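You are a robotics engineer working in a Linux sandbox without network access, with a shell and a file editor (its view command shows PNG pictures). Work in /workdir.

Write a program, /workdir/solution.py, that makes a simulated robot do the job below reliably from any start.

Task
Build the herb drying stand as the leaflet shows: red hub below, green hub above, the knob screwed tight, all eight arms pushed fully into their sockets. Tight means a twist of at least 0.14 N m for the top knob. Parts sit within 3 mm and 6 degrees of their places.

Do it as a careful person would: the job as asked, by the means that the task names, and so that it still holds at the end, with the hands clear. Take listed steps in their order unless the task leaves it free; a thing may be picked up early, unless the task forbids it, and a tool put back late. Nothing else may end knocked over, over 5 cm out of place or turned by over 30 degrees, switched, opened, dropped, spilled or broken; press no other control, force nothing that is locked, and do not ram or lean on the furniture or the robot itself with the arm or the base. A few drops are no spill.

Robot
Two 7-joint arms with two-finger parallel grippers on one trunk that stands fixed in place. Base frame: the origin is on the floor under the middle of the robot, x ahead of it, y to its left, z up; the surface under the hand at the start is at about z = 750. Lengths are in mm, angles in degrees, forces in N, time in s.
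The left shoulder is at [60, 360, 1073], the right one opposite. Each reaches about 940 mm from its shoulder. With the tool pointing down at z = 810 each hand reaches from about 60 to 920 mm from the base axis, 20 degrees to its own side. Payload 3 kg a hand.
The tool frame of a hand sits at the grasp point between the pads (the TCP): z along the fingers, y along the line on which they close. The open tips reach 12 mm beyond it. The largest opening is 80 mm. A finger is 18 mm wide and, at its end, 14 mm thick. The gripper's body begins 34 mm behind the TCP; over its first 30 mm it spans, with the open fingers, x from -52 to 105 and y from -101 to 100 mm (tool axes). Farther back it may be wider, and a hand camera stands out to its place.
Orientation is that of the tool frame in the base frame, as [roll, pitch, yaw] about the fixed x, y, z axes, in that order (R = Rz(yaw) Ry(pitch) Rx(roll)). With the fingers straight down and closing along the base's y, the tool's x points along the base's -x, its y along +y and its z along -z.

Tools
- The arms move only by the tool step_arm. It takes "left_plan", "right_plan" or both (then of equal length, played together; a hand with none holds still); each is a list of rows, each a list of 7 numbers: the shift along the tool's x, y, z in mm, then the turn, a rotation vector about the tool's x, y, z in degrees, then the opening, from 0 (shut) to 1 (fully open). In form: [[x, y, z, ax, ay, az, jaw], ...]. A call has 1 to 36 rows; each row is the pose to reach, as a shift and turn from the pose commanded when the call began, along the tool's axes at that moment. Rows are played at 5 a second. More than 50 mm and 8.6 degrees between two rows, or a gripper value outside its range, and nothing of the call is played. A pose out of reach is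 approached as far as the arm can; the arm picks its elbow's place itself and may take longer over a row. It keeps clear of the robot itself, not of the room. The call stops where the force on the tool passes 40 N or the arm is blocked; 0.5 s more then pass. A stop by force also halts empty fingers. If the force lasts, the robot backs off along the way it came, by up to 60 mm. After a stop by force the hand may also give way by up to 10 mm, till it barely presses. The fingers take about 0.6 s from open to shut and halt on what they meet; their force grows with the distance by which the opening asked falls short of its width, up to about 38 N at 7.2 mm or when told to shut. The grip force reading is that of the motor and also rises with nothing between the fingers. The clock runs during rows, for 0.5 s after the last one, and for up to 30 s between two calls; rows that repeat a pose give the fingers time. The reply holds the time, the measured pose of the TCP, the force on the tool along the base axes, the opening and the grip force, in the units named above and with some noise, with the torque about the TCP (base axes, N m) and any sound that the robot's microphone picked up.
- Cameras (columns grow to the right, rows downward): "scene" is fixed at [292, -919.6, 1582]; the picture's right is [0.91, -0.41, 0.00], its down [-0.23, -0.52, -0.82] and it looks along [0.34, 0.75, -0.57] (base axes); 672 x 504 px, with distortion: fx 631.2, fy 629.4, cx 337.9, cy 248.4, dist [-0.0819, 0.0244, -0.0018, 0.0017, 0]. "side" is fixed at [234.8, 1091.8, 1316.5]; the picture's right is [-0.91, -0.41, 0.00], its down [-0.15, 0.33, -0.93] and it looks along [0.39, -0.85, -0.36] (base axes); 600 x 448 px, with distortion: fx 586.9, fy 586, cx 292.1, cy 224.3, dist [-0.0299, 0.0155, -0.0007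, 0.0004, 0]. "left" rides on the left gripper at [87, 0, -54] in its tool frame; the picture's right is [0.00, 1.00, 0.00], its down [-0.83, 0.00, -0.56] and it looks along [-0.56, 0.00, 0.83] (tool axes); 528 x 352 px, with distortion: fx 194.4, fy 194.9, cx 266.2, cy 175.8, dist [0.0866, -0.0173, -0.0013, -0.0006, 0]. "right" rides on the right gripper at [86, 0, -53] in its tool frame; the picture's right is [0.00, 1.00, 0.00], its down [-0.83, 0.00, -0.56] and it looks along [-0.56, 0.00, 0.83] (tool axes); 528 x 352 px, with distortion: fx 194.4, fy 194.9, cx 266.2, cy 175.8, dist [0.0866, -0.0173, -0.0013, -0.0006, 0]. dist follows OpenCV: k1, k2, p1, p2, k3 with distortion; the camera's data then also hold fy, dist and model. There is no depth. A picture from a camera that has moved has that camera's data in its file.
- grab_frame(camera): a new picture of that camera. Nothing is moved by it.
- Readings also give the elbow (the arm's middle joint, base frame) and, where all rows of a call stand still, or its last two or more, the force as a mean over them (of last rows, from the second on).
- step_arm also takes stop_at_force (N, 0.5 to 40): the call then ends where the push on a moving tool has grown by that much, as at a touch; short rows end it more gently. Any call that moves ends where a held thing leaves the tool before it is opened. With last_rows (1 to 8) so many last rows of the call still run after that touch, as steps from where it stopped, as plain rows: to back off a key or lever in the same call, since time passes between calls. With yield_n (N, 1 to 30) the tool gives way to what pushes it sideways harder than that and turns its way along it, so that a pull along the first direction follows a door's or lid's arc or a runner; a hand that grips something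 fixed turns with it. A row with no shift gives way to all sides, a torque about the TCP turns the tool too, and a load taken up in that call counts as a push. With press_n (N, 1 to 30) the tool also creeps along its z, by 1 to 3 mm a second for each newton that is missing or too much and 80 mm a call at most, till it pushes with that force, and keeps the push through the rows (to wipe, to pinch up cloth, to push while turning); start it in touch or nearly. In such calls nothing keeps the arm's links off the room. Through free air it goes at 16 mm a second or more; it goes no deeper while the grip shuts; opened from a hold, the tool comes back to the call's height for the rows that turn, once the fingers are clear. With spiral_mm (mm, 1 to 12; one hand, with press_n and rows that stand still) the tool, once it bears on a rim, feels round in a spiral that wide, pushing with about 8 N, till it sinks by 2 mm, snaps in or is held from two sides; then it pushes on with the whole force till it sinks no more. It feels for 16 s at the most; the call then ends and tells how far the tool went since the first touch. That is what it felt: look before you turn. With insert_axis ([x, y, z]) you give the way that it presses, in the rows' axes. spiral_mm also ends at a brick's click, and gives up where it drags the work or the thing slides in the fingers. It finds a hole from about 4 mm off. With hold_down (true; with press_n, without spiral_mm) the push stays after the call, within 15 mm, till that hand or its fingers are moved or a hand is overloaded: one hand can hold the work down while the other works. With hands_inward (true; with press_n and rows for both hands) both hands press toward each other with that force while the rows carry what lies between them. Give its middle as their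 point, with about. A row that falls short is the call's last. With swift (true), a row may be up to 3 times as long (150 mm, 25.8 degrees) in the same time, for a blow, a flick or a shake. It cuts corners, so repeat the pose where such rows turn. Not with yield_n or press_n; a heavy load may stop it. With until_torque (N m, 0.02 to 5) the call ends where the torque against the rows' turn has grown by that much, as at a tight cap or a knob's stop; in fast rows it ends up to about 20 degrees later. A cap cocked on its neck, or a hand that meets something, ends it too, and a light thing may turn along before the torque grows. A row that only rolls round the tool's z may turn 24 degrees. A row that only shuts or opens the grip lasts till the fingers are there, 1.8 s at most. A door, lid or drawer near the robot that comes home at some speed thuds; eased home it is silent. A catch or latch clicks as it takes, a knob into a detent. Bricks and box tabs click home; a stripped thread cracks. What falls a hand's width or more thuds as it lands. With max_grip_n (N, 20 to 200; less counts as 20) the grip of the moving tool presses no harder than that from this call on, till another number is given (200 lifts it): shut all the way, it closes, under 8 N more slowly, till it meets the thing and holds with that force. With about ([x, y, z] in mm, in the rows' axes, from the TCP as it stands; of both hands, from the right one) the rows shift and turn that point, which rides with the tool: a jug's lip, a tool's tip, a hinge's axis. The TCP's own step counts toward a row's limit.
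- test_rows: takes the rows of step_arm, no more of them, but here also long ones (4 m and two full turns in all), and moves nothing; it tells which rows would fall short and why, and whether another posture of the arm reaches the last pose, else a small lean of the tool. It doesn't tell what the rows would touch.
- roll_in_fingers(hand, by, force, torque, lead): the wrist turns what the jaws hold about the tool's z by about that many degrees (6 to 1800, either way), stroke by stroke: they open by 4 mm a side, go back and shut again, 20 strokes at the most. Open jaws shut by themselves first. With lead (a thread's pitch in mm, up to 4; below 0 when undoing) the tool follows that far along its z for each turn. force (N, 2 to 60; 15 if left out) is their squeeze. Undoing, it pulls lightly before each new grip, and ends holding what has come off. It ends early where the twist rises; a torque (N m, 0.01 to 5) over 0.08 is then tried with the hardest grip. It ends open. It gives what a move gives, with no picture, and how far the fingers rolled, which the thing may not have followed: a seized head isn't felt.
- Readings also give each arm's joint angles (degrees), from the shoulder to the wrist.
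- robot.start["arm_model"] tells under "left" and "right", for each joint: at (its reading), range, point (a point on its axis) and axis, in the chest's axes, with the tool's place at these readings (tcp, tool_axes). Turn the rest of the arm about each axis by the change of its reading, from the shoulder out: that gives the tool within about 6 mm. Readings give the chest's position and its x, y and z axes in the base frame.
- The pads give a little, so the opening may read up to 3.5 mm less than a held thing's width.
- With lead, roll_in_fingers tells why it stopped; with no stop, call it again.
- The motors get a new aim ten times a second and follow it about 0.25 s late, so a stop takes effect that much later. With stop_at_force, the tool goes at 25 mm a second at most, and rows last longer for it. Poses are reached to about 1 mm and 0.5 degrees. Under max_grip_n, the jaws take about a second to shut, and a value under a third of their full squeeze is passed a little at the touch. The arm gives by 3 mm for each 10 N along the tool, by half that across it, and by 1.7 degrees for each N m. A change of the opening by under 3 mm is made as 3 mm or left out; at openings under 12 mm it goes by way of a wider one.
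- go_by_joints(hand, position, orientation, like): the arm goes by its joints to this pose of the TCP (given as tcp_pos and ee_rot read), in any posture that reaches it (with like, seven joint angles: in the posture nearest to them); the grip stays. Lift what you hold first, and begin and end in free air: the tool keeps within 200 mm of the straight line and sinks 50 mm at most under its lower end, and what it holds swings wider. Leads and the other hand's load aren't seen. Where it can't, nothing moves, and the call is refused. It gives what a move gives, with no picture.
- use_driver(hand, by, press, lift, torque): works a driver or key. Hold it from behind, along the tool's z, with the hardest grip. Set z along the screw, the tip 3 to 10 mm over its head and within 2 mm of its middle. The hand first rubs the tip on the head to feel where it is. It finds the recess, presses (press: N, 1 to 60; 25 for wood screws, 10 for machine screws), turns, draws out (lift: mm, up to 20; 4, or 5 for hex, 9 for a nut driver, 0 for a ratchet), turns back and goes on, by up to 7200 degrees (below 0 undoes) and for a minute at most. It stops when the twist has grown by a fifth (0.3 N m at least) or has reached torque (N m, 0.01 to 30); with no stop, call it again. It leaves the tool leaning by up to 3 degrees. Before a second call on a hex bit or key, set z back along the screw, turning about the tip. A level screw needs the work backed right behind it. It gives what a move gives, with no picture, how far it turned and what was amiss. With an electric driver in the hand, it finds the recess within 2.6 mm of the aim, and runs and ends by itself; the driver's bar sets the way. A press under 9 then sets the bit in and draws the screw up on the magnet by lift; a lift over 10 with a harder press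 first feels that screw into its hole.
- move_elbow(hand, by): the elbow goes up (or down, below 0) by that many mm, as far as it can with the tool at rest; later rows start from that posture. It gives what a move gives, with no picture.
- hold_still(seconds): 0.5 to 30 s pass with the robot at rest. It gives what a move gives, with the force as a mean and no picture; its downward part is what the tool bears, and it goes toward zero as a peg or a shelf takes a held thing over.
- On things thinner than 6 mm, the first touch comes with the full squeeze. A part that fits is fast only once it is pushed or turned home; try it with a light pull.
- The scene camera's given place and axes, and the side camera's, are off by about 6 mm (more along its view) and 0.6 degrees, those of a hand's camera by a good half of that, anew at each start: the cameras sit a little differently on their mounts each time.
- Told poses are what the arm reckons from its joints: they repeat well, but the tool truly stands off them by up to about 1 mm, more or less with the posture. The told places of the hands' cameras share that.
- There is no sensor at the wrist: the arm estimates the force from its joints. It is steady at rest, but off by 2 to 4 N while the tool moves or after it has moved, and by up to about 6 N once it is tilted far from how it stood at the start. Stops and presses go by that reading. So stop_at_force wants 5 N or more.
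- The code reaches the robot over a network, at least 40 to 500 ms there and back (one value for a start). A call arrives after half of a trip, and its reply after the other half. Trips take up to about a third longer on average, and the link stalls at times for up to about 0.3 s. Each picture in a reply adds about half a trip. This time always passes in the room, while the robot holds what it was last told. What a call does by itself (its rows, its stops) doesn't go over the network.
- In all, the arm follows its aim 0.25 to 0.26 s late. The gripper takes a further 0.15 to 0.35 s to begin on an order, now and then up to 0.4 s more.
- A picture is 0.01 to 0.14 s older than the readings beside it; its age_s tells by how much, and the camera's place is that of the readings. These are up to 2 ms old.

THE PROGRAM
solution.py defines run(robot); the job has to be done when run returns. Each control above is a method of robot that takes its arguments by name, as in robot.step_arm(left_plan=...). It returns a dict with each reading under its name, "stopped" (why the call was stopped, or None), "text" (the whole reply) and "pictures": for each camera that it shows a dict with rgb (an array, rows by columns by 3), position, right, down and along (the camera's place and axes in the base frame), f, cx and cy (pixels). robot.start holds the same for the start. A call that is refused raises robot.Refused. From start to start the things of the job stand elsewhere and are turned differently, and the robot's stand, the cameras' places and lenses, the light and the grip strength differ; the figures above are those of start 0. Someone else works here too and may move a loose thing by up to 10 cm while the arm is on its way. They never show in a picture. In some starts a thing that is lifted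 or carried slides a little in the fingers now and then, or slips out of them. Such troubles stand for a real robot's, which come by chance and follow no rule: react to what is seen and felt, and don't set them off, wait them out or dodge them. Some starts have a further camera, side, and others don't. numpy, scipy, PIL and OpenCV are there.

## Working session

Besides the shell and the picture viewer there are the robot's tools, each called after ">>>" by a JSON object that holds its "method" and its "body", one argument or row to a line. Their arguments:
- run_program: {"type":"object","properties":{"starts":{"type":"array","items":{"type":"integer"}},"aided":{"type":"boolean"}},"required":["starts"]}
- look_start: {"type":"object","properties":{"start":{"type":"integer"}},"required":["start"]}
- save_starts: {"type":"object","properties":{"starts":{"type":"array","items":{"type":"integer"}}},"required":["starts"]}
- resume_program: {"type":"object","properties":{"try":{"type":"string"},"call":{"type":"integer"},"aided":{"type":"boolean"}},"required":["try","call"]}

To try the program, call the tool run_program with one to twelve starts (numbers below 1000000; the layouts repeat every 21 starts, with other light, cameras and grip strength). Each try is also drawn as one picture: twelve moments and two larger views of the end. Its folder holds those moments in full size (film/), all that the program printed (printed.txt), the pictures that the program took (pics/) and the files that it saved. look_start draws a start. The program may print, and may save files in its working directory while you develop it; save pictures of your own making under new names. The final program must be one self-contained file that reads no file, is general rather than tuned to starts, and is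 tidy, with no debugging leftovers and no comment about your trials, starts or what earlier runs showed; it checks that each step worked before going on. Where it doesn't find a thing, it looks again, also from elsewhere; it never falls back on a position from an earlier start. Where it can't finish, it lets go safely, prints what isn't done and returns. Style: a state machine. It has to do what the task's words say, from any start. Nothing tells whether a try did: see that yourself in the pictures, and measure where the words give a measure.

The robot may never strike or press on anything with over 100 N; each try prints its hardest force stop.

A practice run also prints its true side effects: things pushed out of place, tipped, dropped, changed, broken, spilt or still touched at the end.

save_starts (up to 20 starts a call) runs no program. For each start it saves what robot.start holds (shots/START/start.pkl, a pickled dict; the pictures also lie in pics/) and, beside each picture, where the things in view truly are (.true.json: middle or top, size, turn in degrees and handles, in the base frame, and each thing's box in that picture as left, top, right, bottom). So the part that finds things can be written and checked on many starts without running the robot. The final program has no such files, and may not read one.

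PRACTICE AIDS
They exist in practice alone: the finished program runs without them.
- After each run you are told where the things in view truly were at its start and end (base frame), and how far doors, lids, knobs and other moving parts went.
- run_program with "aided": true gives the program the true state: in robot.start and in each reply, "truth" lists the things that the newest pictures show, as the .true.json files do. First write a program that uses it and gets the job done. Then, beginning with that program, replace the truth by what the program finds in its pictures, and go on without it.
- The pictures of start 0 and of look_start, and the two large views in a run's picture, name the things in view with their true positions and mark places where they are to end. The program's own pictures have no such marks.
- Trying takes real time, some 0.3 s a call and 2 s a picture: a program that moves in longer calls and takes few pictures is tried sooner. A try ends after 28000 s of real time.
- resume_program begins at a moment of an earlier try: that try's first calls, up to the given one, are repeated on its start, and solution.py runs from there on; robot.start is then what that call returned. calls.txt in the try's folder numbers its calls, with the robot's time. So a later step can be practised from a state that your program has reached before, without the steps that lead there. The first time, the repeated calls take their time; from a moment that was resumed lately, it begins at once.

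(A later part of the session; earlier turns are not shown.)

```bash
cd /workdir && cat src/d_vision.py src/e_arm.py
```

```text
# ----------------------------------------------------------------------------
# Vision: colours, and poses from edges
# ----------------------------------------------------------------------------

def ramp(value, none, full):
    return np.clip((value - none) / (full - none), 0, 1)


def likeness(rgb, colour):
    """How much each pixel looks like a material, from 0 to 1."""
    r, g, b = np.moveaxis(np.maximum(rgb, 0) + 6.0, -1, 0)
    warm, cool, top = np.log(r / g), np.log(b / g), np.maximum(np.maximum(r, g), b)
    if colour == "red":
        return ramp(warm, 0.42, 0.7) * ramp(warm + cool, -0.15, 0.15)
    if colour == "green":
        return ramp(warm, -0.1, -0.25) * ramp(cool, -0.12, -0.3)
    if colour == "wood":
        return ramp(warm - cool, 0.15, 0.4) * ramp(warm, 0.0, 0.1) * ramp(warm, 0.8, 0.6) * ramp(top, 45, 80)
    if colour == "brass":
        return ramp(cool, -0.35, -0.7) * ramp(warm, -0.05, 0.08) * ramp(warm, 0.7, 0.5)
    if colour == "brown":
        matt = ramp(warm, 0.18, 0.35) * ramp(cool, -0.15, -0.35) * ramp(top, 190, 140)
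        return np.maximum(matt, 0.4 * ramp(warm, -0.02, 0.1) * ramp(top, 240, 205)) * ramp(warm, 1.0, 0.8)
    if colour == "iron":
        return ramp(warm - cool, -0.12, 0.08) * ramp(warm - cool, 0.75, 0.5) * ramp(top, 210, 160)
    if colour == "dull":   # the mat under any colour cast
        return ramp(warm - cool, 0.4, 0.25) * ramp(cool, -0.28, -0.18) * ramp(top, 35, 60) * ramp(top, 245, 225)
    if colour == "rubber":
        return ramp(top, 140, 90)
    return ramp(warm - cool, 0.16, 0.02) * ramp(cool, -0.2, -0.1) * ramp(top, 35, 60)   # the blue mat


def camera_pose(picture):
    return frame(picture["position"], picture["along"], picture["right"])


def behind(eye, points, bodies, tools, grow):
    """Which points (base frame) one of the bodies, grown by some mm, hides from eye."""
    rays, reach = unit(points - eye), np.linalg.norm(points - eye, axis=1)
    found = np.zeros(len(points), bool)
    for body in bodies:
        back = inverse(body.placed(tools))
        found |= body.shape.hit(apply(back, eye), rays @ back[:3, :3].T, reach - 2.5 * grow, grow)
    return found


class View:
    """One picture of a hand's camera, with where both hands stood. Mounts and colour gains may be amended later."""

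    def __init__(self, picture, side, tools, widths, mounts, gains):
        self.side, self.tools, self.mounts, self.gains = side, tools, mounts, gains
        self.width = widths[side]
        self.rgb = np.asarray(picture["rgb"], np.float32)
        self.lens = np.array([[picture["f"], 0, picture["cx"]],
                              [0, picture.get("fy", picture["f"]), picture["cy"]], [0, 0, 1.0]])
        self.dist = np.asarray(picture.get("dist", np.zeros(5)), float)
        self.hands = [Body("hand", HERE, s, gripper_shape(widths[s], s != side)) for s in tools]

    @property
    def eye(self):
        return self.tools[self.side] @ self.mounts[self.side]

    def project(self, points):
        """Pixels of points that are given in the camera's frame."""
        x, y = np.clip(points[:, :2] / np.maximum(points[:, 2:], 1.0), -1.9, 1.9).T
        k1, k2, p1, p2, k3 = self.dist
        r2 = np.minimum(x * x + y * y, 3.6)
        gain = 1 + r2 * (k1 + r2 * (k2 + r2 * k3))
        bent = np.column_stack([x * gain + 2 * p1 * x * y + p2 * (r2 + 2 * x * x),
                                y * gain + 2 * p2 * x * y + p1 * (r2 + 2 * y * y)])
        return bent * np.diag(self.lens)[:2] + self.lens[:2, 2]

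    def within(self, pixels, margin=5):
        return np.all((pixels > margin) & (pixels < np.array(self.rgb.shape[1::-1]) - 1 - margin), axis=-1)

    def sample(self, pixels):
        u, v = np.moveaxis(pixels.astype(np.float32), -1, 0)
        return cv2.remap(self.rgb, u, v, cv2.INTER_CUBIC, borderMode=cv2.BORDER_REPLICATE) * self.gains[self.side]

    def hidden(self, points, bodies):
        return behind(self.eye[:3, 3], points, bodies + self.hands, self.tools, 1.0)


class Edges:
    """The edges that a body should show in a view, and what the picture has near them."""

    def __init__(self, view, eye, body, others):
        self.view, self.shape = view, body.shape
        placed = body.placed(view.tools)
        T = inverse(eye) @ placed
        origin = inverse(T)[:3, 3]
        rows, keep = body.shape.edges(origin)
        seen = apply(T, rows[:, :3])
        keep &= (seen[:, 2] > 15) & view.within(view.project(seen))
        rows = rows[keep]
        reach = np.linalg.norm(rows[:, :3] - origin, axis=1)
        rays = unit(rows[:, :3] - origin)
        keep = ~body.shape.hit(origin, rays, reach - 0.5, -0.15)
        keep[keep] = ~view.hidden(apply(placed, rows[keep, :3]), [b for b in others if b is not body])
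        keep &= np.linalg.norm(np.cross(rays, rows[:, 3:6]), axis=1) > 0.15
        rows, rays = rows[keep], rays[keep]

        across = unit(np.cross(rays, rows[:, 3:6]))
        one, two = (body.shape.hit(origin, unit(rays + s * across * 1.5 / view.lens[0, 0]), 1e4) for s in (1, -1))
        across[np.where(rows[:, 9] == HOLE, np.sum(across * rows[:, 6:9], 1) < 0, one & ~two)] *= -1
        keep = rows[:, 9] != SMOOTH
        keep[~keep] = ~body.shape.hit(origin, unit(rays + across * 0.3 / view.lens[0, 0])[~keep], 1e4)
        rows, across = rows[keep], across[keep]
        self.hole = rows[:, 9] == HOLE
        self.outline = (one != two)[keep] & ~self.hole

        self.points = apply(T, rows[:, :3])
        self.pixels = view.project(self.points)
        along = view.project(apply(T, rows[:, :3] + 0.1 * rows[:, 3:6])) - self.pixels
        self.normals = unit(along[:, ::-1] * (1, -1))
        outward = view.project(apply(T, rows[:, :3] + 0.1 * across)) - self.pixels
        self.normals *= np.where(np.sum(outward * self.normals, 1) < 0, -1, 1)[:, None]

    def search(self, span):
        """For each point the offset (px) of the best edge within span along its normal, and its weight."""
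        steps = np.arange(-span - 3, span + 3.01, 0.5)
        line = self.pixels[:, None] + steps[:, None] * self.normals[:, None]
        along = (self.normals[:, ::-1] * (1, -1))[:, None]
        profile = sum(self.view.sample(line + k * along) for k in (-1, 0, 1)) / 3
        n = len(steps) - 10

        def at(values, k):
            return values[:, 5 + k:5 + k + n]

        change = (at(profile, 2) - at(profile, -2)) / 2 + at(profile, 1) - at(profile, -1)
        strength = np.linalg.norm(change, axis=2)
        like = likeness(profile, self.shape.colour)
        inner, outer = (at(like, -3) + at(like, -5)) / 2, (at(like, 3) + at(like, 5)) / 2
        fits = np.where(self.outline[:, None], (0.05 + inner) * (1 - 0.75 * outer), 0.1 + 0.4 * np.maximum(inner, outer))
        fits = np.where(self.hole[:, None], (change.sum(2) < 0) * (0.3 + 0.7 * inner), fits)
        worth = fits * ramp(strength, 6, 40)
        peak = np.zeros_like(strength, bool)
        peak[:, 1:-1] = (strength[:, 1:-1] >= strength[:, :-2]) & (strength[:, 1:-1] > strength[:, 2:])
        offsets = steps[5:-5]
        best = np.argmax(peak * worth * strength ** 0.3 * np.exp(-(offsets / span) ** 2), 1).clip(1, n - 2)
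        row = np.arange(len(best))
        a, b, c = (strength[row, best + k] for k in (-1, 0, 1))
        fine = 0.25 * np.clip((a - c) / np.minimum(a - 2 * b + c, -1e-6), -1, 1)
        return offsets[best] + fine, (peak * worth)[row, best]

    def slopes(self, T):
        """How the points move along their normals (px) as a frame at T (camera's frame) shifts and turns."""
        gradient = np.column_stack([np.sum((self.view.project(self.points + 0.05 * d) - self.pixels) * self.normals, 1)
                                    for d in (X, Y, Z)]) / 0.05 @ T[:3, :3]
        return np.hstack([gradient, np.radians(np.cross(apply(inverse(T), self.points), gradient))])


class Free:
    """Bodies whose common pose is to be measured, and how far it may be off along and about the axes of pivot.

    Riders move with them, but their edges are not looked at."""

    def __init__(self, bodies, spread, pivot=None, riders=()):
        self.bodies, self.riders, self.spread = bodies, list(riders), np.asarray(spread, float)
        self.pivot = bodies[0].T @ shift(z=MIDDLE[bodies[0].kind]) if pivot is None else pivot
        self.rests = [inverse(self.pivot) @ body.T for body in bodies + self.riders]
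        self.step = np.zeros(6)
        self.tally = np.zeros((1, 2))   # for each view, how many edge points were expected and how many found

    def place(self, step):
        self.step = step
        for body, rest in zip(self.bodies + self.riders, self.rests):
            body.T = self.pivot @ nudge(step) @ rest

    @property
    def in_view(self):
        return self.tally[:, 0].sum() >= 30

    def match(self, views=slice(None)):
        """The share of the expected edges that were found."""
        expected, found = self.tally[views].sum(0)
        return found / max(expected, 20)

    def lever(self, point, tools):
        """How a point (base frame) that rides with the bodies moves with their step."""
        T = self.bodies[0].placed(tools) @ inverse(self.rests[0])
        return T[:3, :3] @ np.hstack([np.eye(3), np.radians(np.cross(np.eye(3), apply(inverse(T), point))).T])


# How far a camera's pose and the outlines (px) may be off: in any view, and in that of a hand on what it holds.
VIEW_SPREAD = np.array([0.75, 0.75, 0.75, 0.1, 0.1, 0.1, 0.15])
OWN_SPREAD = np.array([0.3, 0.3, 0.3, 0.08, 0.08, 0.08, 0.15])
MOUNT_SPREAD = np.array([4.0, 4.0, 5.0, 0.4, 0.4, 0.4])


def fit(views, free, others=(), spans=(6, 4, 3, 2, 2), told_mount=None):
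    """Moves the free bodies until their edges lie on those of the views; gives the covariance of their steps.

    With told_mount, the mount of the views' camera is measured too."""
    moving = [body for f in free for body in f.bodies]
    others = moving + [body for body in others if body not in moving]
    lead = 6 * len(free) + 6
    cameras = [OWN_SPREAD if any(body.hand == view.side for body in moving) else VIEW_SPREAD for view in views]
    spread = np.concatenate([f.spread for f in free] + [MOUNT_SPREAD] + cameras)
    drift = np.zeros((len(views), 7))
    mounts, side = views[0].mounts, views[0].side
    for span in spans:
        off = np.zeros(6) if told_mount is None else between(told_mount, mounts[side])
        H = np.diag(spread ** -2.0)
        pull = -np.concatenate([f.step for f in free] + [off, drift.ravel()]) / spread ** 2
        for i, f in enumerate(free):
            f.tally = np.zeros((len(views), 2))
            for (v, view), (body, rest) in product(enumerate(views), zip(f.bodies, f.rests)):
                eye = view.eye @ nudge(drift[v, :6])
                edges = Edges(view, eye, body, others)
                if len(edges.points) < 4:
                    continue
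                offset, weight = edges.search(span + 1.5 * body.shape.roughness)
                miss = offset - drift[v, 6] * edges.outline
                J = np.zeros((len(miss), len(spread)))
                J[:, 6 * i:6 * i + 6] = edges.slopes(inverse(eye) @ body.placed(view.tools) @ inverse(rest))
                camera = -edges.slopes(HERE)
                J[:, lead - 6:lead] = camera * (told_mount is not None)
                J[:, lead + 7 * v:lead + 7 * v + 7] = np.column_stack([camera, edges.outline])
                plain = edges.outline | edges.hole
                slack = 1 + body.shape.roughness * view.lens[0, 0] / edges.points[:, 2]
                f.tally[v] += plain.sum(), np.sum(plain * ramp(weight, 0.02, 0.25) * ramp(np.abs(miss) / slack, 1.6, 0.8))
                weight = weight / (1 + (miss / slack / (0.3 * span)) ** 2) ** 1.5 / (0.7 * slack) ** 2
                H += J.T @ (J * weight[:, None])
                pull += J.T @ (weight * miss)
        variances = np.linalg.inv(H)
        step = variances @ pull
        drift += step[lead:].reshape(-1, 7)
        if told_mount is not None:
            mounts[side] = mounts[side] @ nudge(step[lead - 6:lead])
        for i, f in enumerate(free):
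            f.place(f.step + step[6 * i:6 * i + 6])
    return variances


def measure(views, free, others=(), tries=6, enough=0.85, hints=()):
    """Fits from the believed pose, then from the hinted steps and others near it as long as the match is poor.

    Gives the best match."""
    guesses = np.random.default_rng(tries).normal(size=(tries - 1, 6)) * free.spread * 0.7
    best = None
    for step in (free.step, *hints, *(free.step + guesses)):
        free.place(step)
        fit(views, [free], others)
        if best is None or free.match() > best[0] + 0.01:
            best = free.match(), free.step, free.tally
        if best[0] > enough:
            break
    free.place(best[1])
    free.tally = best[2]
    return best[0]


# ----------------------------------------------------------------------------
# The arms: postures, and how near they come to things
# ----------------------------------------------------------------------------

SIDES = ("left", "right")
SIGN = {"left": 1.0, "right": -1.0}
OTHER = {"left": "right", "right": "left"}
DOWN = turn(Y, 180)
JOINT_LOW = np.array([-164, -99, -164, 6, -164, -33, -209.0])
JOINT_HIGH = np.array([164, 99, 164, 174, 164, 179, 119.0])
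UPPER_ARM, FOREARM, ELBOW_OFFSET, WRIST_OFFSET, HAND_LENGTH = 316.0, 384.0, 82.5, 88.0, 207.0


def spin(axis, radians):
    """Rotation matrices about one of the axes 0, 1, 2."""
    radians = np.asarray(radians, float)
    R = np.zeros(radians.shape + (3, 3))
    i, j = (axis + 1) % 3, (axis + 2) % 3
    R[..., axis, axis] = 1
    R[..., i, i] = R[..., j, j] = np.cos(radians)
    R[..., j, i] = np.sin(radians)
    R[..., i, j] = -R[..., j, i]
    return R


class Linkage:
    """One arm's kinematics; joint angles as the robot reads them."""

    def __init__(self, side, chest):
        self.shoulder = np.asarray(chest, float) + (60.0, 360.0 * SIGN[side], 0.0)
        self.sense = np.array([-SIGN[side], 1, -SIGN[side], -1, -SIGN[side], -1, -SIGN[side]])
        self.zero = np.array([0, 0, 0, 0, 0, 180.0, 0])

    def forward(self, joints):
        """Elbows, wrists and tool poses for rows of joint angles."""
        q = np.radians(np.atleast_2d(joints) * self.sense + self.zero).T
        R = spin(2, q[0]) @ spin(1, q[1]) @ spin(2, q[2])
        elbow = self.shoulder + R @ (ELBOW_OFFSET, 0, UPPER_ARM)
        R = R @ spin(1, -q[3])
        wrist = elbow + R @ (-ELBOW_OFFSET, 0, FOREARM)
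        R = R @ spin(2, q[4]) @ spin(1, -q[5])
        tools = np.tile(HERE, (len(wrist), 1, 1))
        tools[:, :3, 3] = wrist + R @ (WRIST_OFFSET, 0, -HAND_LENGTH)
        tools[:, :3, :3] = R @ DOWN[:3, :3] @ spin(2, q[6])
        return elbow, wrist, tools

    def may_reach(self, places, ways):
        """Whether the arm is long enough for tools at these places that point these ways."""
        back = places - HAND_LENGTH * ways - self.shoulder
        return np.hypot(np.sum(back * ways, -1), np.linalg.norm(np.cross(back, ways), axis=-1) - WRIST_OFFSET) < 718

    def postures(self, T):
        """The postures within the joints' ranges that put the tool at T, as rows of joint angles."""
        last = np.radians(np.arange(JOINT_LOW[6], JOINT_HIGH[6], 1.5) * self.sense[6])
        R6 = T[:3, :3] @ spin(2, -last) @ DOWN[:3, :3]
        back = np.einsum("nji,nj->ni", R6, self.shoulder - T[:3, 3] + R6 @ (WRIST_OFFSET, 0, -HAND_LENGTH))
        a, b = np.hypot(UPPER_ARM, ELBOW_OFFSET), np.hypot(FOREARM, ELBOW_OFFSET)
        cos = (np.sum(back ** 2, 1) - a * a - b * b) / (2 * a * b)
        q4 = -np.arccos(cos.clip(-1, 1)) - np.arctan2(ELBOW_OFFSET, UPPER_ARM) - np.arctan2(ELBOW_OFFSET, FOREARM)
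        sx, _, sz = (spin(1, q4) @ (-ELBOW_OFFSET, 0, -UPPER_ARM) + (ELBOW_OFFSET, 0, -FOREARM)).T
        ok = (np.abs(cos) < 1) & (np.abs(back[:, 1]) < np.abs(sx))
        q5 = np.arcsin(-back[ok, 1] / sx[ok])
        q5 = np.r_[q5, np.pi - q5]
        last, R6, back, q4, sx, sz = (np.concatenate([v[ok], v[ok]]) for v in (last, R6, back, q4, sx, sz))
        q6 = np.arctan2(back[:, 0], back[:, 2]) - np.arctan2(sx * np.cos(q5), sz)
        R = R6 @ spin(1, q6) @ spin(2, -q5) @ spin(1, q4)
        q1, q2, q3 = np.arctan2(R[:, 1, 2], R[:, 0, 2]), np.arccos(R[:, 2, 2].clip(-1, 1)), np.arctan2(R[:, 2, 1], -R[:, 2, 0])
        q = np.vstack([np.column_stack([q1 + k * np.pi, q2 * (1 - 2 * k), q3 + k * np.pi, q4, q5, q6, last]) for k in (0, 1)])
        middle = (JOINT_LOW + JOINT_HIGH) / 2
        joints = middle + wrap((np.degrees(q) - self.zero) * self.sense - middle)
        return joints[np.all((joints > JOINT_LOW + 2) & (joints < JOINT_HIGH - 2), 1) & (joints[:, 3] > 35)]

    @staticmethod
    def strain(joints):
        """How awkward postures are: near a joint's end, stretched out or with the elbow swung far."""
        room = np.minimum(joints - JOINT_LOW, JOINT_HIGH - joints)
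        return (3 * np.sum(ramp(room, 25, 0) ** 2, -1) + 4 * ramp(joints[..., 3], 65, 35) ** 2
                + (joints[..., 2] / 50) ** 2 + (joints[..., 0] / 120) ** 2 + (joints[..., 4] / 160) ** 2)

    def easiest(self, T, near=None, bond=1.0):
        """The strain and joint angles of the best posture for T, kept close to near if given."""
        joints = self.postures(T)
        if not len(joints):
            return np.inf, None
        cost = self.strain(joints)
        if near is not None:
            cost = cost + bond * np.sum(((joints - near) / 60) ** 2, 1)
        return cost.min(), joints[cost.argmin()]
```

```bash
cd /workdir && cat src/f_rig.py src/g_room.py src/h_find.py
```

```text
# ----------------------------------------------------------------------------
# The robot: readings, rows and pictures
# ----------------------------------------------------------------------------

FULL_OPENING = 80.0


def line(A, B, pace=45.0, swing=8.0):
    """Poses from A (left out) straight to B, at most pace mm and swing degrees apart."""
    step = between(A, B)
    n = int(np.ceil(max(np.linalg.norm(step[:3]) / pace, np.linalg.norm(step[3:]) / swing, 1)))
    return [A @ nudge(step * k / n) for k in range(1, n + 1)]


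class Rig:
    def __init__(self, robot):
        self.robot = robot
        self.links = {s: Linkage(s, robot.start["chest position"]) for s in SIDES}
        self.tools, self.widths, self.joints, self.forces, self.torques = {}, {}, {}, {}, {}
        self.read(robot.start)
        self.openings = dict(self.widths)
        self.told_mounts = {s: inverse(self.tools[s]) @ camera_pose(robot.start["pictures"][s]) for s in SIDES}
        self.mounts = dict(self.told_mounts)
        self.gains = {s: np.ones(3, np.float32) for s in SIDES}
        self.first_views = [self.view(robot.start, s) for s in SIDES]

    def read(self, reply):
        self.reply = reply
        for s in SIDES:
            axes = Rotation.from_euler("xyz", reply[s + "_ee_rot"], degrees=True).as_matrix()
            self.tools[s] = pose(reply[s + "_tcp_pos"], axes)
            self.widths[s] = float(reply[s + "_width"])
            self.joints[s] = np.array(reply[s + "_joint angles"], float)
            self.forces[s] = np.array(reply[s + "_force"], float)
            self.torques[s] = np.array(reply[s + "_ft_torque"], float)
        return reply["stopped"] if "stopped" in reply else None

    def play(self, paths, **options):
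        """Takes the hands through lists of poses; tells why it was stopped, if it was."""
        count = max(len(path) for path in paths.values())
        paths = {s: path + path[-1:] * (count - len(path)) for s, path in paths.items()}
        for begin in range(0, count, 20):
            plans = {}
            for s, path in paths.items():
                start = self.tools[s] if begin == 0 else path[begin - 1]
                jaw = float(np.clip(self.openings[s] / FULL_OPENING, 0, 1))
                plans[s + "_plan"] = [[*map(float, between(start, T)), jaw] for T in path[begin:begin + 20]]
            stopped = self.read(self.robot.step_arm(**plans, **options))
            if stopped:
                return stopped
        return None

    def go(self, goals, pace=45.0, swing=8.0, rest=0, **options):
        return self.play({s: line(self.tools[s], T, pace, swing) + [T] * rest for s, T in goals.items()}, **options)

    def still(self, sides, rows=1, **options):
        """Rows that leave the commanded poses as they are."""
        plans = {s + "_plan": [[0.0] * 6 + [float(np.clip(self.openings[s] / FULL_OPENING, 0, 1))]] * rows for s in sides}
        return self.read(self.robot.step_arm(**plans, **options))

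    def grip(self, openings, **options):
        self.openings.update(openings)
        return self.still(openings, 2, **options)

    def swing_to(self, side, T, joints):
        angles = Rotation.from_matrix(T[:3, :3]).as_euler("xyz", degrees=True)
        return self.read(self.robot.go_by_joints(hand=side, position=T[:3, 3].tolist(), orientation=angles.tolist(),
                                                 like=joints.tolist()))

    def view(self, reply, side):
        return View(reply["pictures"][side], side, dict(self.tools), dict(self.widths), self.mounts, self.gains)

    def look(self, side):
        return self.view(self.robot.grab_frame(camera=side), side)


# ----------------------------------------------------------------------------
# Free space: clearances, ways and places to look from
# ----------------------------------------------------------------------------

CORNERS = np.array([(i, j, k) for i in (-1, 1) for j in (-1, 1) for k in (-1, 1)], float)
HAND_CLOUD = gripper_shape(60).cloud(16.0)
HAND_BALLS = np.array([(0, 50, -5, 10), (0, -50, -5, 10), (0, 72, -70, 31), (0, -72, -70, 31), (0, 0, -70, 35),
                       (88, 0, -58, 18), (0, 0, -130, 55), (0, 0, -210, 48.0)])   # centres and radii, inside an open hand
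FAR_AWAY = 1e4 * Z
BALL_RADII = np.array([48, 48, 50, 62, 78, 72, 65, 65, 70.0])
JOINT_LEVERS = np.radians([700, 700, 350, 450, 220, 240, 130])   # mm that the hand may go for a degree of each joint
MARGINS = 28, 14, 7
COMPASS = unit([way for way in product((-1, 0, 1), repeat=3) if any(way)])
DETOURS = ((0, 0, 60), (-40, 0, 120), (-110, 40, 80), (-90, 0, 200), (-30, 110, 90), (-120, 130, 10), (0, 200, 40),
           (-200, 100, 160), (-180, 0, 280))


def arm_balls(link, joints):
    """Centres of balls that cover an arm from the back of the hand to the elbow."""
    elbow, wrist, tool = (v[0] for v in link.forward(joints))
    return np.vstack([apply(tool, np.outer((-150, -190, -225), Z)), wrist + np.outer(np.linspace(0, 1, 6), elbow - wrist)])


class Board:
    """The work board: the pose of its top's middle and its half sizes. The leaflet leans back behind it."""
    THICKNESS, RIM = 9.0, 10.0

    def __init__(self, T, half):
        self.T, self.half, self.top = T, np.asarray(half, float), T[2, 3]

    def inside(self, points):
        """How far points lie inside the board's outline."""
        return (self.half - np.abs(apply(inverse(self.T), points)[..., :2])).min(-1)

    def height(self, points):
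        return self.top - self.THICKNESS * (self.inside(points) < -2)

    def gap(self, points, headroom=0.0):
        x, y, z = apply(inverse(self.T), points).T
        before = self.half[0] + 58 + 0.5 * z - x + np.clip(np.abs(y) - 280, 0, 100)
        return np.minimum(points[:, 2] - self.height(points) - headroom, before)


class Space:
    """The room as one hand meets it; the other hand counts at each of the tool poses in visits.

    Headroom keeps the hand that much higher over the board, where things may lie that it doesn't know of."""

    def __init__(self, rig, board, side, bodies, visits, headroom):
        self.link, self.board, self.headroom, other = rig.links[side], board, headroom, OTHER[side]
        carried = np.vstack([HAND_CLOUD] + [apply(b.T, CLOUDS[b.kind]) for b in bodies if b.hand == other])
        clouds = [apply(b.T, CLOUDS[b.kind]) for b in bodies if b.hand is None] + [apply(T, carried) for T in visits]
        self.points = np.vstack(clouds + [FAR_AWAY])
        self.tree = cKDTree(self.points)
        balls = arm_balls(rig.links[other], rig.joints[other]) - rig.tools[other][:3, 3]
        self.balls = np.vstack([balls + place for place in [T[:3, 3] for T in visits] or [FAR_AWAY]])
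        self.radii = np.resize(BALL_RADII, len(self.balls)) + 10
        self.load = np.vstack([apply(b.T, CLOUDS[b.kind][::3]) for b in bodies if b.hand == side] + [np.zeros((0, 3))])

    def hand_gap(self, T, width):
        """The hand's least distance from anything; the body counts as a little bigger than it is."""
        boxes = hand_boxes(round(width))
        centres, halves = boxes[:, :3], boxes[:, 12:] + 3.0 * (np.arange(len(boxes)) >= 6)[:, None]
        gap = self.board.gap(apply(T, (centres[:, None] + CORNERS * halves[:, None]).reshape(-1, 3)), self.headroom).min()
        near = self.tree.query_ball_point(apply(T, -70 * Z), 190)
        points = apply(inverse(T), np.vstack([self.points[near], self.balls]))
        beyond = np.abs(points[:, None] - centres) - halves
        distance = (np.linalg.norm(np.maximum(beyond, 0), axis=2) + np.minimum(beyond.max(2), 0)).min(1)
        distance[len(near):] -= self.radii
        return min(gap, distance.min(), 50.0)

    def gaps(self, points, most=70.0):
        """The points' distances from anything."""
        flat = points.reshape(-1, 3)
        gaps = np.minimum(self.tree.query(flat, distance_upper_bound=most)[0], self.board.gap(flat, self.headroom))
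        return np.minimum(gaps, np.min(cdist(flat, self.balls) - self.radii, axis=1)).reshape(points.shape[:-1])

    def arm_gap(self, joints):
        return np.min(self.gaps(arm_balls(self.link, joints), 120) - BALL_RADII)

    def load_gap(self, T):
        return np.min(self.gaps(apply(T, self.load)), initial=np.inf) - 4

    def gap(self, joints, width):
        T = self.link.forward(joints)[2][0]
        return min(self.hand_gap(T, width), self.arm_gap(joints), self.load_gap(T))

    def clear(self, start, goal, width, margin):
        """Whether the way from posture to posture keeps the margin; at its ends it may be as near as they are."""
        ends = [min(self.gap(joints, width), margin) - 2 for joints in (start, goal)]
        length = np.abs(goal - start) @ JOINT_LEVERS
        shares = np.linspace(0, 1, 3 + int(length / 25))[1:-1]
        wanted = np.minimum(np.minimum(ends[0] + 0.08 * length * shares, ends[1] + 0.08 * length * (1 - shares)), margin)
        order = np.argsort(np.arange(len(shares)) * 0.618 % 1)
        return all(self.gap(start + shares[k] * (goal - start), width) >= wanted[k] for k in order)

    def shifted(self, joints, offsets):
        """Postures near to one, with the tool shifted by the offsets."""
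        T = self.link.forward(joints)[2][0]
        found = [self.link.easiest(pose(offset) @ T, joints, 4.0)[1] for offset in offsets]
        return [joints for joints in found if joints is not None]

    def detours(self, joints):
        """Postures near to one, with the tool drawn back, raised or taken toward its own shoulder."""
        back, aside = -self.link.forward(joints)[2][0][:3, 2], np.sign(self.link.shoulder[1])
        return self.shifted(joints, [60 * back, 140 * back, *(np.array(DETOURS) * (1, aside, 1))])

    def escape(self, joints, width):
        """Postures that lead step by step from a tight place to where there is room."""
        chain = [(self.gap(joints, width), joints)]
        while chain[-1][0] < MARGINS[0] + 10:
            steps = [(self.gap(q, width), q) for q in self.shifted(chain[-1][1], 20 * COMPASS)]
            best = max(steps, key=first, default=chain[-1])
            if best[0] < chain[-1][0] + 1:
                break
            chain.append(best)
        return [joints for _, joints in chain[1:]]

    def route(self, start, goal, width):
        """Postures through which the joints take the arm clear of everything to goal, or None."""
        if self.clear(start, goal, width, MARGINS[0]):
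            return [goal]
        detours = [q for joints in (start, (start + goal) / 2, goal) for q in self.detours(joints)]
        escapes = [self.escape(joints, width) for joints in (start, goal)]
        detours += [q for chain in escapes if chain for q in self.detours(chain[-1])]
        for margin in MARGINS:
            stops = np.array([start, goal, *escapes[0], *escapes[1]] + [q for q in detours if self.gap(q, width) > margin])
            lengths = cdist(stops * JOINT_LEVERS, stops * JOINT_LEVERS, "cityblock") + 100
            clear = lru_cache(maxsize=None)(lambda a, b: self.clear(stops[a], stops[b], width, margin))
            for _ in range(400):
                after = dijkstra(lengths, indices=1, return_predecessors=True)[1]
                way = [0]
                while after[way[-1]] >= 0:
                    way.append(after[way[-1]])
                if way[-1] != 1:
                    break
                blocked = next((leg for leg in zip(way, way[1:]) if not clear(*leg)), None)
                if blocked is None:
                    return list(stops[way[1:]])
                lengths[blocked] = lengths[blocked[::-1]] = np.inf
        return None


@lru_cache(maxsize=None)
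def hand_boxes(width):
    return gripper_shape(width).boxes


def vantages(rig, space, side, points, bodies, wish, distance, seed):
    """Tool poses and postures from which the hand's camera has a good view of points, the best first.

    wish rates rows of ways from the points to the camera, and of the tool's axes: the lower, the better."""
    target, link, mount = points.mean(0), rig.links[side], rig.mounts[side]
    low, high = (0, 0, 0, -0.95, -0.65, distance[0]), (2 * np.pi, 2 * np.pi, 1, 0.95, 0.3, distance[1])
    yaw, slant, lean, u, v, far = np.random.default_rng(seed).uniform(low, high, (40000, 6)).T
    R = spin(2, slant) @ spin(0, np.radians(100) * lean) @ spin(2, yaw) @ DOWN[:3, :3]
    ray = unit(np.column_stack([u, v, np.ones_like(u)]))
    way = -np.einsum("nij,nj->ni", R @ mount[:3, :3], ray)
    places = target + far[:, None] * way - R @ mount[:3, 3]
    seen = far[:, None, None] * ray[:, None] + (points - target) @ (R @ mount[:3, :3])
    outside = np.mean(np.any(np.abs(seen[..., :2]) > seen[..., 2:] * (1.15, 0.78), axis=2), axis=1)
    crossed = ramp(SIGN[side] * (rig.tools[OTHER[side]][1, 3] - places[:, 1] + 100 * R[:, 1, 2]), -40, 120)
    cost = 8 * outside + 3 * crossed + 0.6 * u * u + (far - distance[0]) / 70 + 0.6 * lean ** 2 + wish(way, R)

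    order = np.argsort(cost)
    order = order[link.may_reach(places[order], R[order, :, 2])]
    balls = places[order, None] + HAND_BALLS[:, :3] @ R[order].transpose(0, 2, 1)
    order = order[np.all(space.gaps(balls) > HAND_BALLS[:, 3] + 12, axis=1)]

    hands = [Body("hand", HERE, s, gripper_shape(FULL_OPENING if s == side else rig.widths[s], s != side)) for s in SIDES]
    found = []
    for k in order[:600]:
        if len(found) > 2 and cost[k] > found[2][0]:
            break
        T = pose(places[k], R[k])
        gap = min(space.hand_gap(T, FULL_OPENING), space.load_gap(T))
        strain, joints = link.easiest(T, rig.joints[side], 0.12) if gap > 14 else (np.inf, None)
        if joints is None or (len(found) > 2 and cost[k] + strain > found[2][0]):
            continue
        gap = min(gap, space.arm_gap(joints))
        if gap > 14:
            covered = behind((T @ mount)[:3, 3], points, bodies + hands, {**rig.tools, side: T}, 2.0).mean()
            found.append((cost[k] + strain + 6 * covered + 2 * ramp(gap, 35, 14), T, joints))
            found.sort(key=first)
    return [option[1:] for option in found[:6]]


# ----------------------------------------------------------------------------
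# Finding things: the board by its mat, the parts by their colour and outline
# ----------------------------------------------------------------------------

TABLE_HEIGHT = 750.0
MAT_TINT = np.array([0.94, 1.0, 1.015])
CELL = 2.0
LYING = turn(Y, -90)   # the axis level, x up
FINE_CLOUDS = {kind: shape.cloud(1.5) for kind, shape in SHAPES.items()}
ON_RESTS = {"post": 23.0, "arm": 14.0}   # how high the rests hold the long things' axes
RISE = {"foot": 6.0, "post": 20.0, "arm": 12.0}   # the height over the board at which a kind is looked for


class TopView:
    """A view laid out on a level plane around the pose T, as if seen from above."""

    def __init__(self, view, T, half, known=()):
        self.eye, self.T = view.eye[:3, 3], T
        u, v = np.meshgrid(*[np.arange(-h, h, CELL) for h in half], indexing="ij")
        self.points = apply(T, np.stack([u, v, 0 * u], -1))
        points = self.points.reshape(-1, 3)
        seen = apply(inverse(view.eye), points)
        pixels = view.project(seen)
        shown = (seen[:, 2] > 0.4 * np.linalg.norm(seen, axis=1)) & view.within(pixels, 2)
        beyond = points[shown] + 40 * unit(points[shown] - self.eye)
        shown[shown] = ~behind(self.eye, beyond, view.hands + list(known), view.tools, 2.0)
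        self.shown = shown.reshape(u.shape)
        self.rgb = view.sample(pixels.reshape(*u.shape, 2))

    def share(self, colour, unseen=0.0):
        return np.where(self.shown, likeness(self.rgb, colour), unseen).astype(np.float32)

    def response(self, share, kind, T):
        """How well the colour shares fit the outline that a thing at T would show, with its middle over each cell."""
        back = inverse(self.T)
        eye, points = apply(back, self.eye), apply(back @ T, FINE_CLOUDS[kind])
        flat = eye + (points - eye) * eye[2] / (eye[2] - points[:, 2:])
        cells = np.round((flat - apply(back @ T, MIDDLE[kind] * Z))[:, :2] / CELL).astype(int)
        reach = np.abs(cells).max(0) + 5
        inner = np.zeros(2 * reach + 1, np.uint8)
        inner[tuple((cells + reach).T)] = 1
        outer = cv2.dilate(inner, np.ones((7, 7))) - inner
        inner = cv2.erode(inner, np.ones((2, 2)))
        return cv2.filter2D(share, -1, inner / inner.sum() - outer / outer.sum(), borderType=cv2.BORDER_CONSTANT)

    def best_place(self, share, kind, T, near):
        """The best response within the cells near, and T shifted to that place."""
        response = np.where(near, self.response(share, kind, T), -1)
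        place = self.points[np.unravel_index(response.argmax(), near.shape)]
        return float(response.max()), shift(*(place - apply(T, MIDDLE[kind] * Z))[:2]) @ T


def colour_gains(views, board):
    """The factors for red, green and blue that would give the mat in the views its usual tint."""
    tops = [TopView(view, board.T, board.half) for view in views]
    rgb = np.vstack([top.rgb[top.share("dull") > 0.5] for top in tops])
    if len(rgb) * CELL ** 2 < 1e4:
        return 1.0
    gains = MAT_TINT / np.median(rgb / rgb[:, 1:2], axis=0)
    return gains / gains.mean()


def find_board(views):
    """The board whose mat the views show, or None."""
    tops = [TopView(view, shift(750, 0, TABLE_HEIGHT + Board.THICKNESS), (400, 850)) for view in views]
    mat = sum(top.share("mat") for top in tops) / np.maximum(sum(top.shown * 1 for top in tops), 1) > 0.45
    mat = cv2.morphologyEx(mat.astype(np.uint8), cv2.MORPH_OPEN, np.ones((9, 9)))
    count, labels, stats, _ = cv2.connectedComponentsWithStats(mat)
    if count < 2 or stats[1:, cv2.CC_STAT_AREA].max() * CELL ** 2 < 5e4:
        return None
    points = tops[0].points[labels == 1 + stats[1:, cv2.CC_STAT_AREA].argmax()]
    boxes = [(turn(Z, yaw), np.percentile(apply(turn(Z, -yaw), points[::7]), (0.5, 99.5), axis=0)) for yaw in np.arange(-30, 30, 0.5)]
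    T, (low, high) = min(boxes, key=lambda box: np.prod(np.diff(box[1], axis=0)[0, :2]))
    return Board(T @ pose((low + high) / 2), (high - low)[:2] / 2 * 1.01 + Board.RIM)


@lru_cache(maxsize=None)
def ways_to_lie(kind):
    """For each way in which a thing may rest on level ground: its poses at all headings, the middle over the origin."""
    def lying(tilt, height, period, step):
        T = shift(z=height) @ tilt @ shift(z=-MIDDLE[kind])
        return [turn(Z, yaw) @ T for yaw in np.arange(0, period, step)]

    if kind in HUBS:
        return [lying(HERE, 13, 90, 7.5), lying(DOWN, 13, 90, 7.5)]
    if kind == "spacer":
        return [[HERE], lying(LYING, 15, 180, 15)]
    if kind == "knob":
        return [[HERE], lying(LYING, 14, 360, 20)]
    if kind == "post":
        return [lying(LYING, height, 360, 4) for height in (ON_RESTS[kind], 15)]
    if kind == "arm":
        return [lying(LYING, height, 180, 5) for height in (ON_RESTS[kind], 6)]
    return [[HERE]]


def spot(view, board, kind, known, count):
    """Places in a view that look like a kind of thing: for each a score and the poses that it may have there."""
    top = TopView(view, board.T @ shift(x=20, z=RISE.get(kind, 14.0)), board.half + (55, 35), known)
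    share = top.share(SHAPES[kind].colour, 0.2)
    if SHAPES[kind].colour == "wood":
        ground = top.eye + (top.points - top.eye) * (top.eye[2] - board.top) / (top.eye[2] - top.T[2, 3])
        share *= board.inside(ground) > Board.RIM + 2
    ways = ways_to_lie(kind)
    under = pose((*top.eye[:2], board.top), board.T[:3, :3])
    long = kind in ON_RESTS
    rough = np.array([top.response(share, kind, under @ T) for T in ways[0]])
    peaks, found = rough.max(0), []
    for _ in range(count):
        cell = np.unravel_index(peaks.argmax(), peaks.shape)
        if peaks[cell] < 0.15:
            break
        place = top.points[cell]
        near = np.linalg.norm(top.points - place, axis=-1) < 20
        ground = pose((*place[:2], board.height(place)), board.T[:3, :3])
        likely = np.argsort(-rough[:, near].max(1))[:6]
        groups = [ground @ np.array(ways[0])[likely]] if long else [ground @ np.array(way) for way in ways]
        if kind in HUBS and abs(board.inside(place) + 8) < 25:
            groups += [[over_edge(board, T, tilt) for T in groups[0]] for tilt in (10, 20)]
        options = [max((top.best_place(share, kind, T, near) for T in group), key=first) for group in groups]
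        score, T = max(options, key=first)
        if score > 0.25:
            found.append((score, [option for rating, option in options if rating > score - 0.15]))
        covered = cKDTree(apply(T, CLOUDS[kind])[:, :2]).query(top.points[..., :2], distance_upper_bound=18)[0] < 18
        peaks[near | covered] = 0
    return found


def over_edge(board, T, tilt):
    """A hub's pose, tilted as it would be with one side on the board's nearest edge and the other on the table."""
    middle = apply(T, MIDDLE["red"] * Z)
    local = apply(inverse(board.T), middle)[:2]
    k = np.argmin(board.half - np.abs(local))
    outward = board.T[:3, k] * np.sign(local[k])
    return pose((*middle[:2], board.top + 3.5 + 0.28 * tilt)) @ turn(np.cross(Z, outward), tilt) @ pose(-middle) @ T


def recognise(view, board, kind, known, count=2):
    """The things of a kind that a view shows apart from the known ones, as (rating, body), the best first."""
    found = []
    for score, poses in spot(view, board, kind, known, count):
        rolls = (0, 30, 60) if kind == "post" else (0,)
        match, body = best_of(view, board, kind, [T @ turn(Z, roll) for T in poses for roll in rolls], known)
        if kind not in ON_RESTS and body.T[2, 2] < 0.7:
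            match, body = best_of(view, board, kind, [body.T] + look_alikes(view, board, body), known)
        if match > 0.5:
            found.append((score + match, body))
    return sorted(found, key=first, reverse=True)


def best_of(view, board, kind, poses, known):
    """The match and the body that fit a view best from one of the poses; lying tipped over takes a better match."""
    bodies = [Body(kind, T) for T in poses]
    matches = np.array([measure([view], resting(body, board, 5), known, 14 if kind == "knob" else 4) for body in bodies])
    tipped = np.array([kind not in ON_RESTS and body.T[2, 2] < 0.7 for body in bodies])
    best = np.argmax(matches - 0.06 * tipped - 0.015 * (np.arange(len(poses)) > 0))
    return matches[best], bodies[best]


def look_alikes(view, board, body):
    """Other poses along the line of sight that look much the same: on or off the rests, or standing upright."""
    eye, middle = view.eye[:3, 3], body.middle
    if body.kind in ON_RESTS:
        ways = [(way[0][2, 3], body.T) for way in ways_to_lie(body.kind)]
        ways = [(z, T) for z, T in ways if abs(board.height(middle) + z - middle[2]) > 3]
    else:
        ways = [(MIDDLE[body.kind], turn(Z, heading(body.T[:3, 1])))] if body.T[2, 2] < 0.7 else []
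    places = [eye + (middle - eye) * (board.height(middle) + z - eye[2]) / (middle[2] - eye[2]) for z, _ in ways]
    return [pose(place, T[:3, :3]) @ shift(z=-MIDDLE[body.kind]) for place, (_, T) in zip(places, ways)]


def resting(body, board, doubt):
    """A body at rest, free to be measured: it may be off by doubt mm along the ground.

    If it is near to lying flat, it is taken to do so."""
    axis, middle = body.T[:3, 2], body.middle
    rise, tilt = 2.5, 4.0
    for way in ways_to_lie(body.kind):
        height = board.height(middle) + apply(way[0], MIDDLE[body.kind] * Z)[2]
        if abs(angle(axis, Z) - angle(way[0][:3, 2], Z)) < 4 and abs(middle[2] - height) < 3.5:
            level = axis * (Z if abs(axis[2]) > 0.7 else X + Y)
            body.T = frame((*middle[:2], height), level, body.T[:3, 0]) @ shift(z=-MIDDLE[body.kind])
            rise, tilt = 0.5, 0.5
    roll, yaw = 12 if body.kind == "post" else tilt, 2 if body.kind in ON_RESTS else 5
    return Free([body], [doubt, doubt, rise, roll, tilt, yaw], frame(body.middle, Z, body.T[:3, 2] + 1e-3 * X))
```

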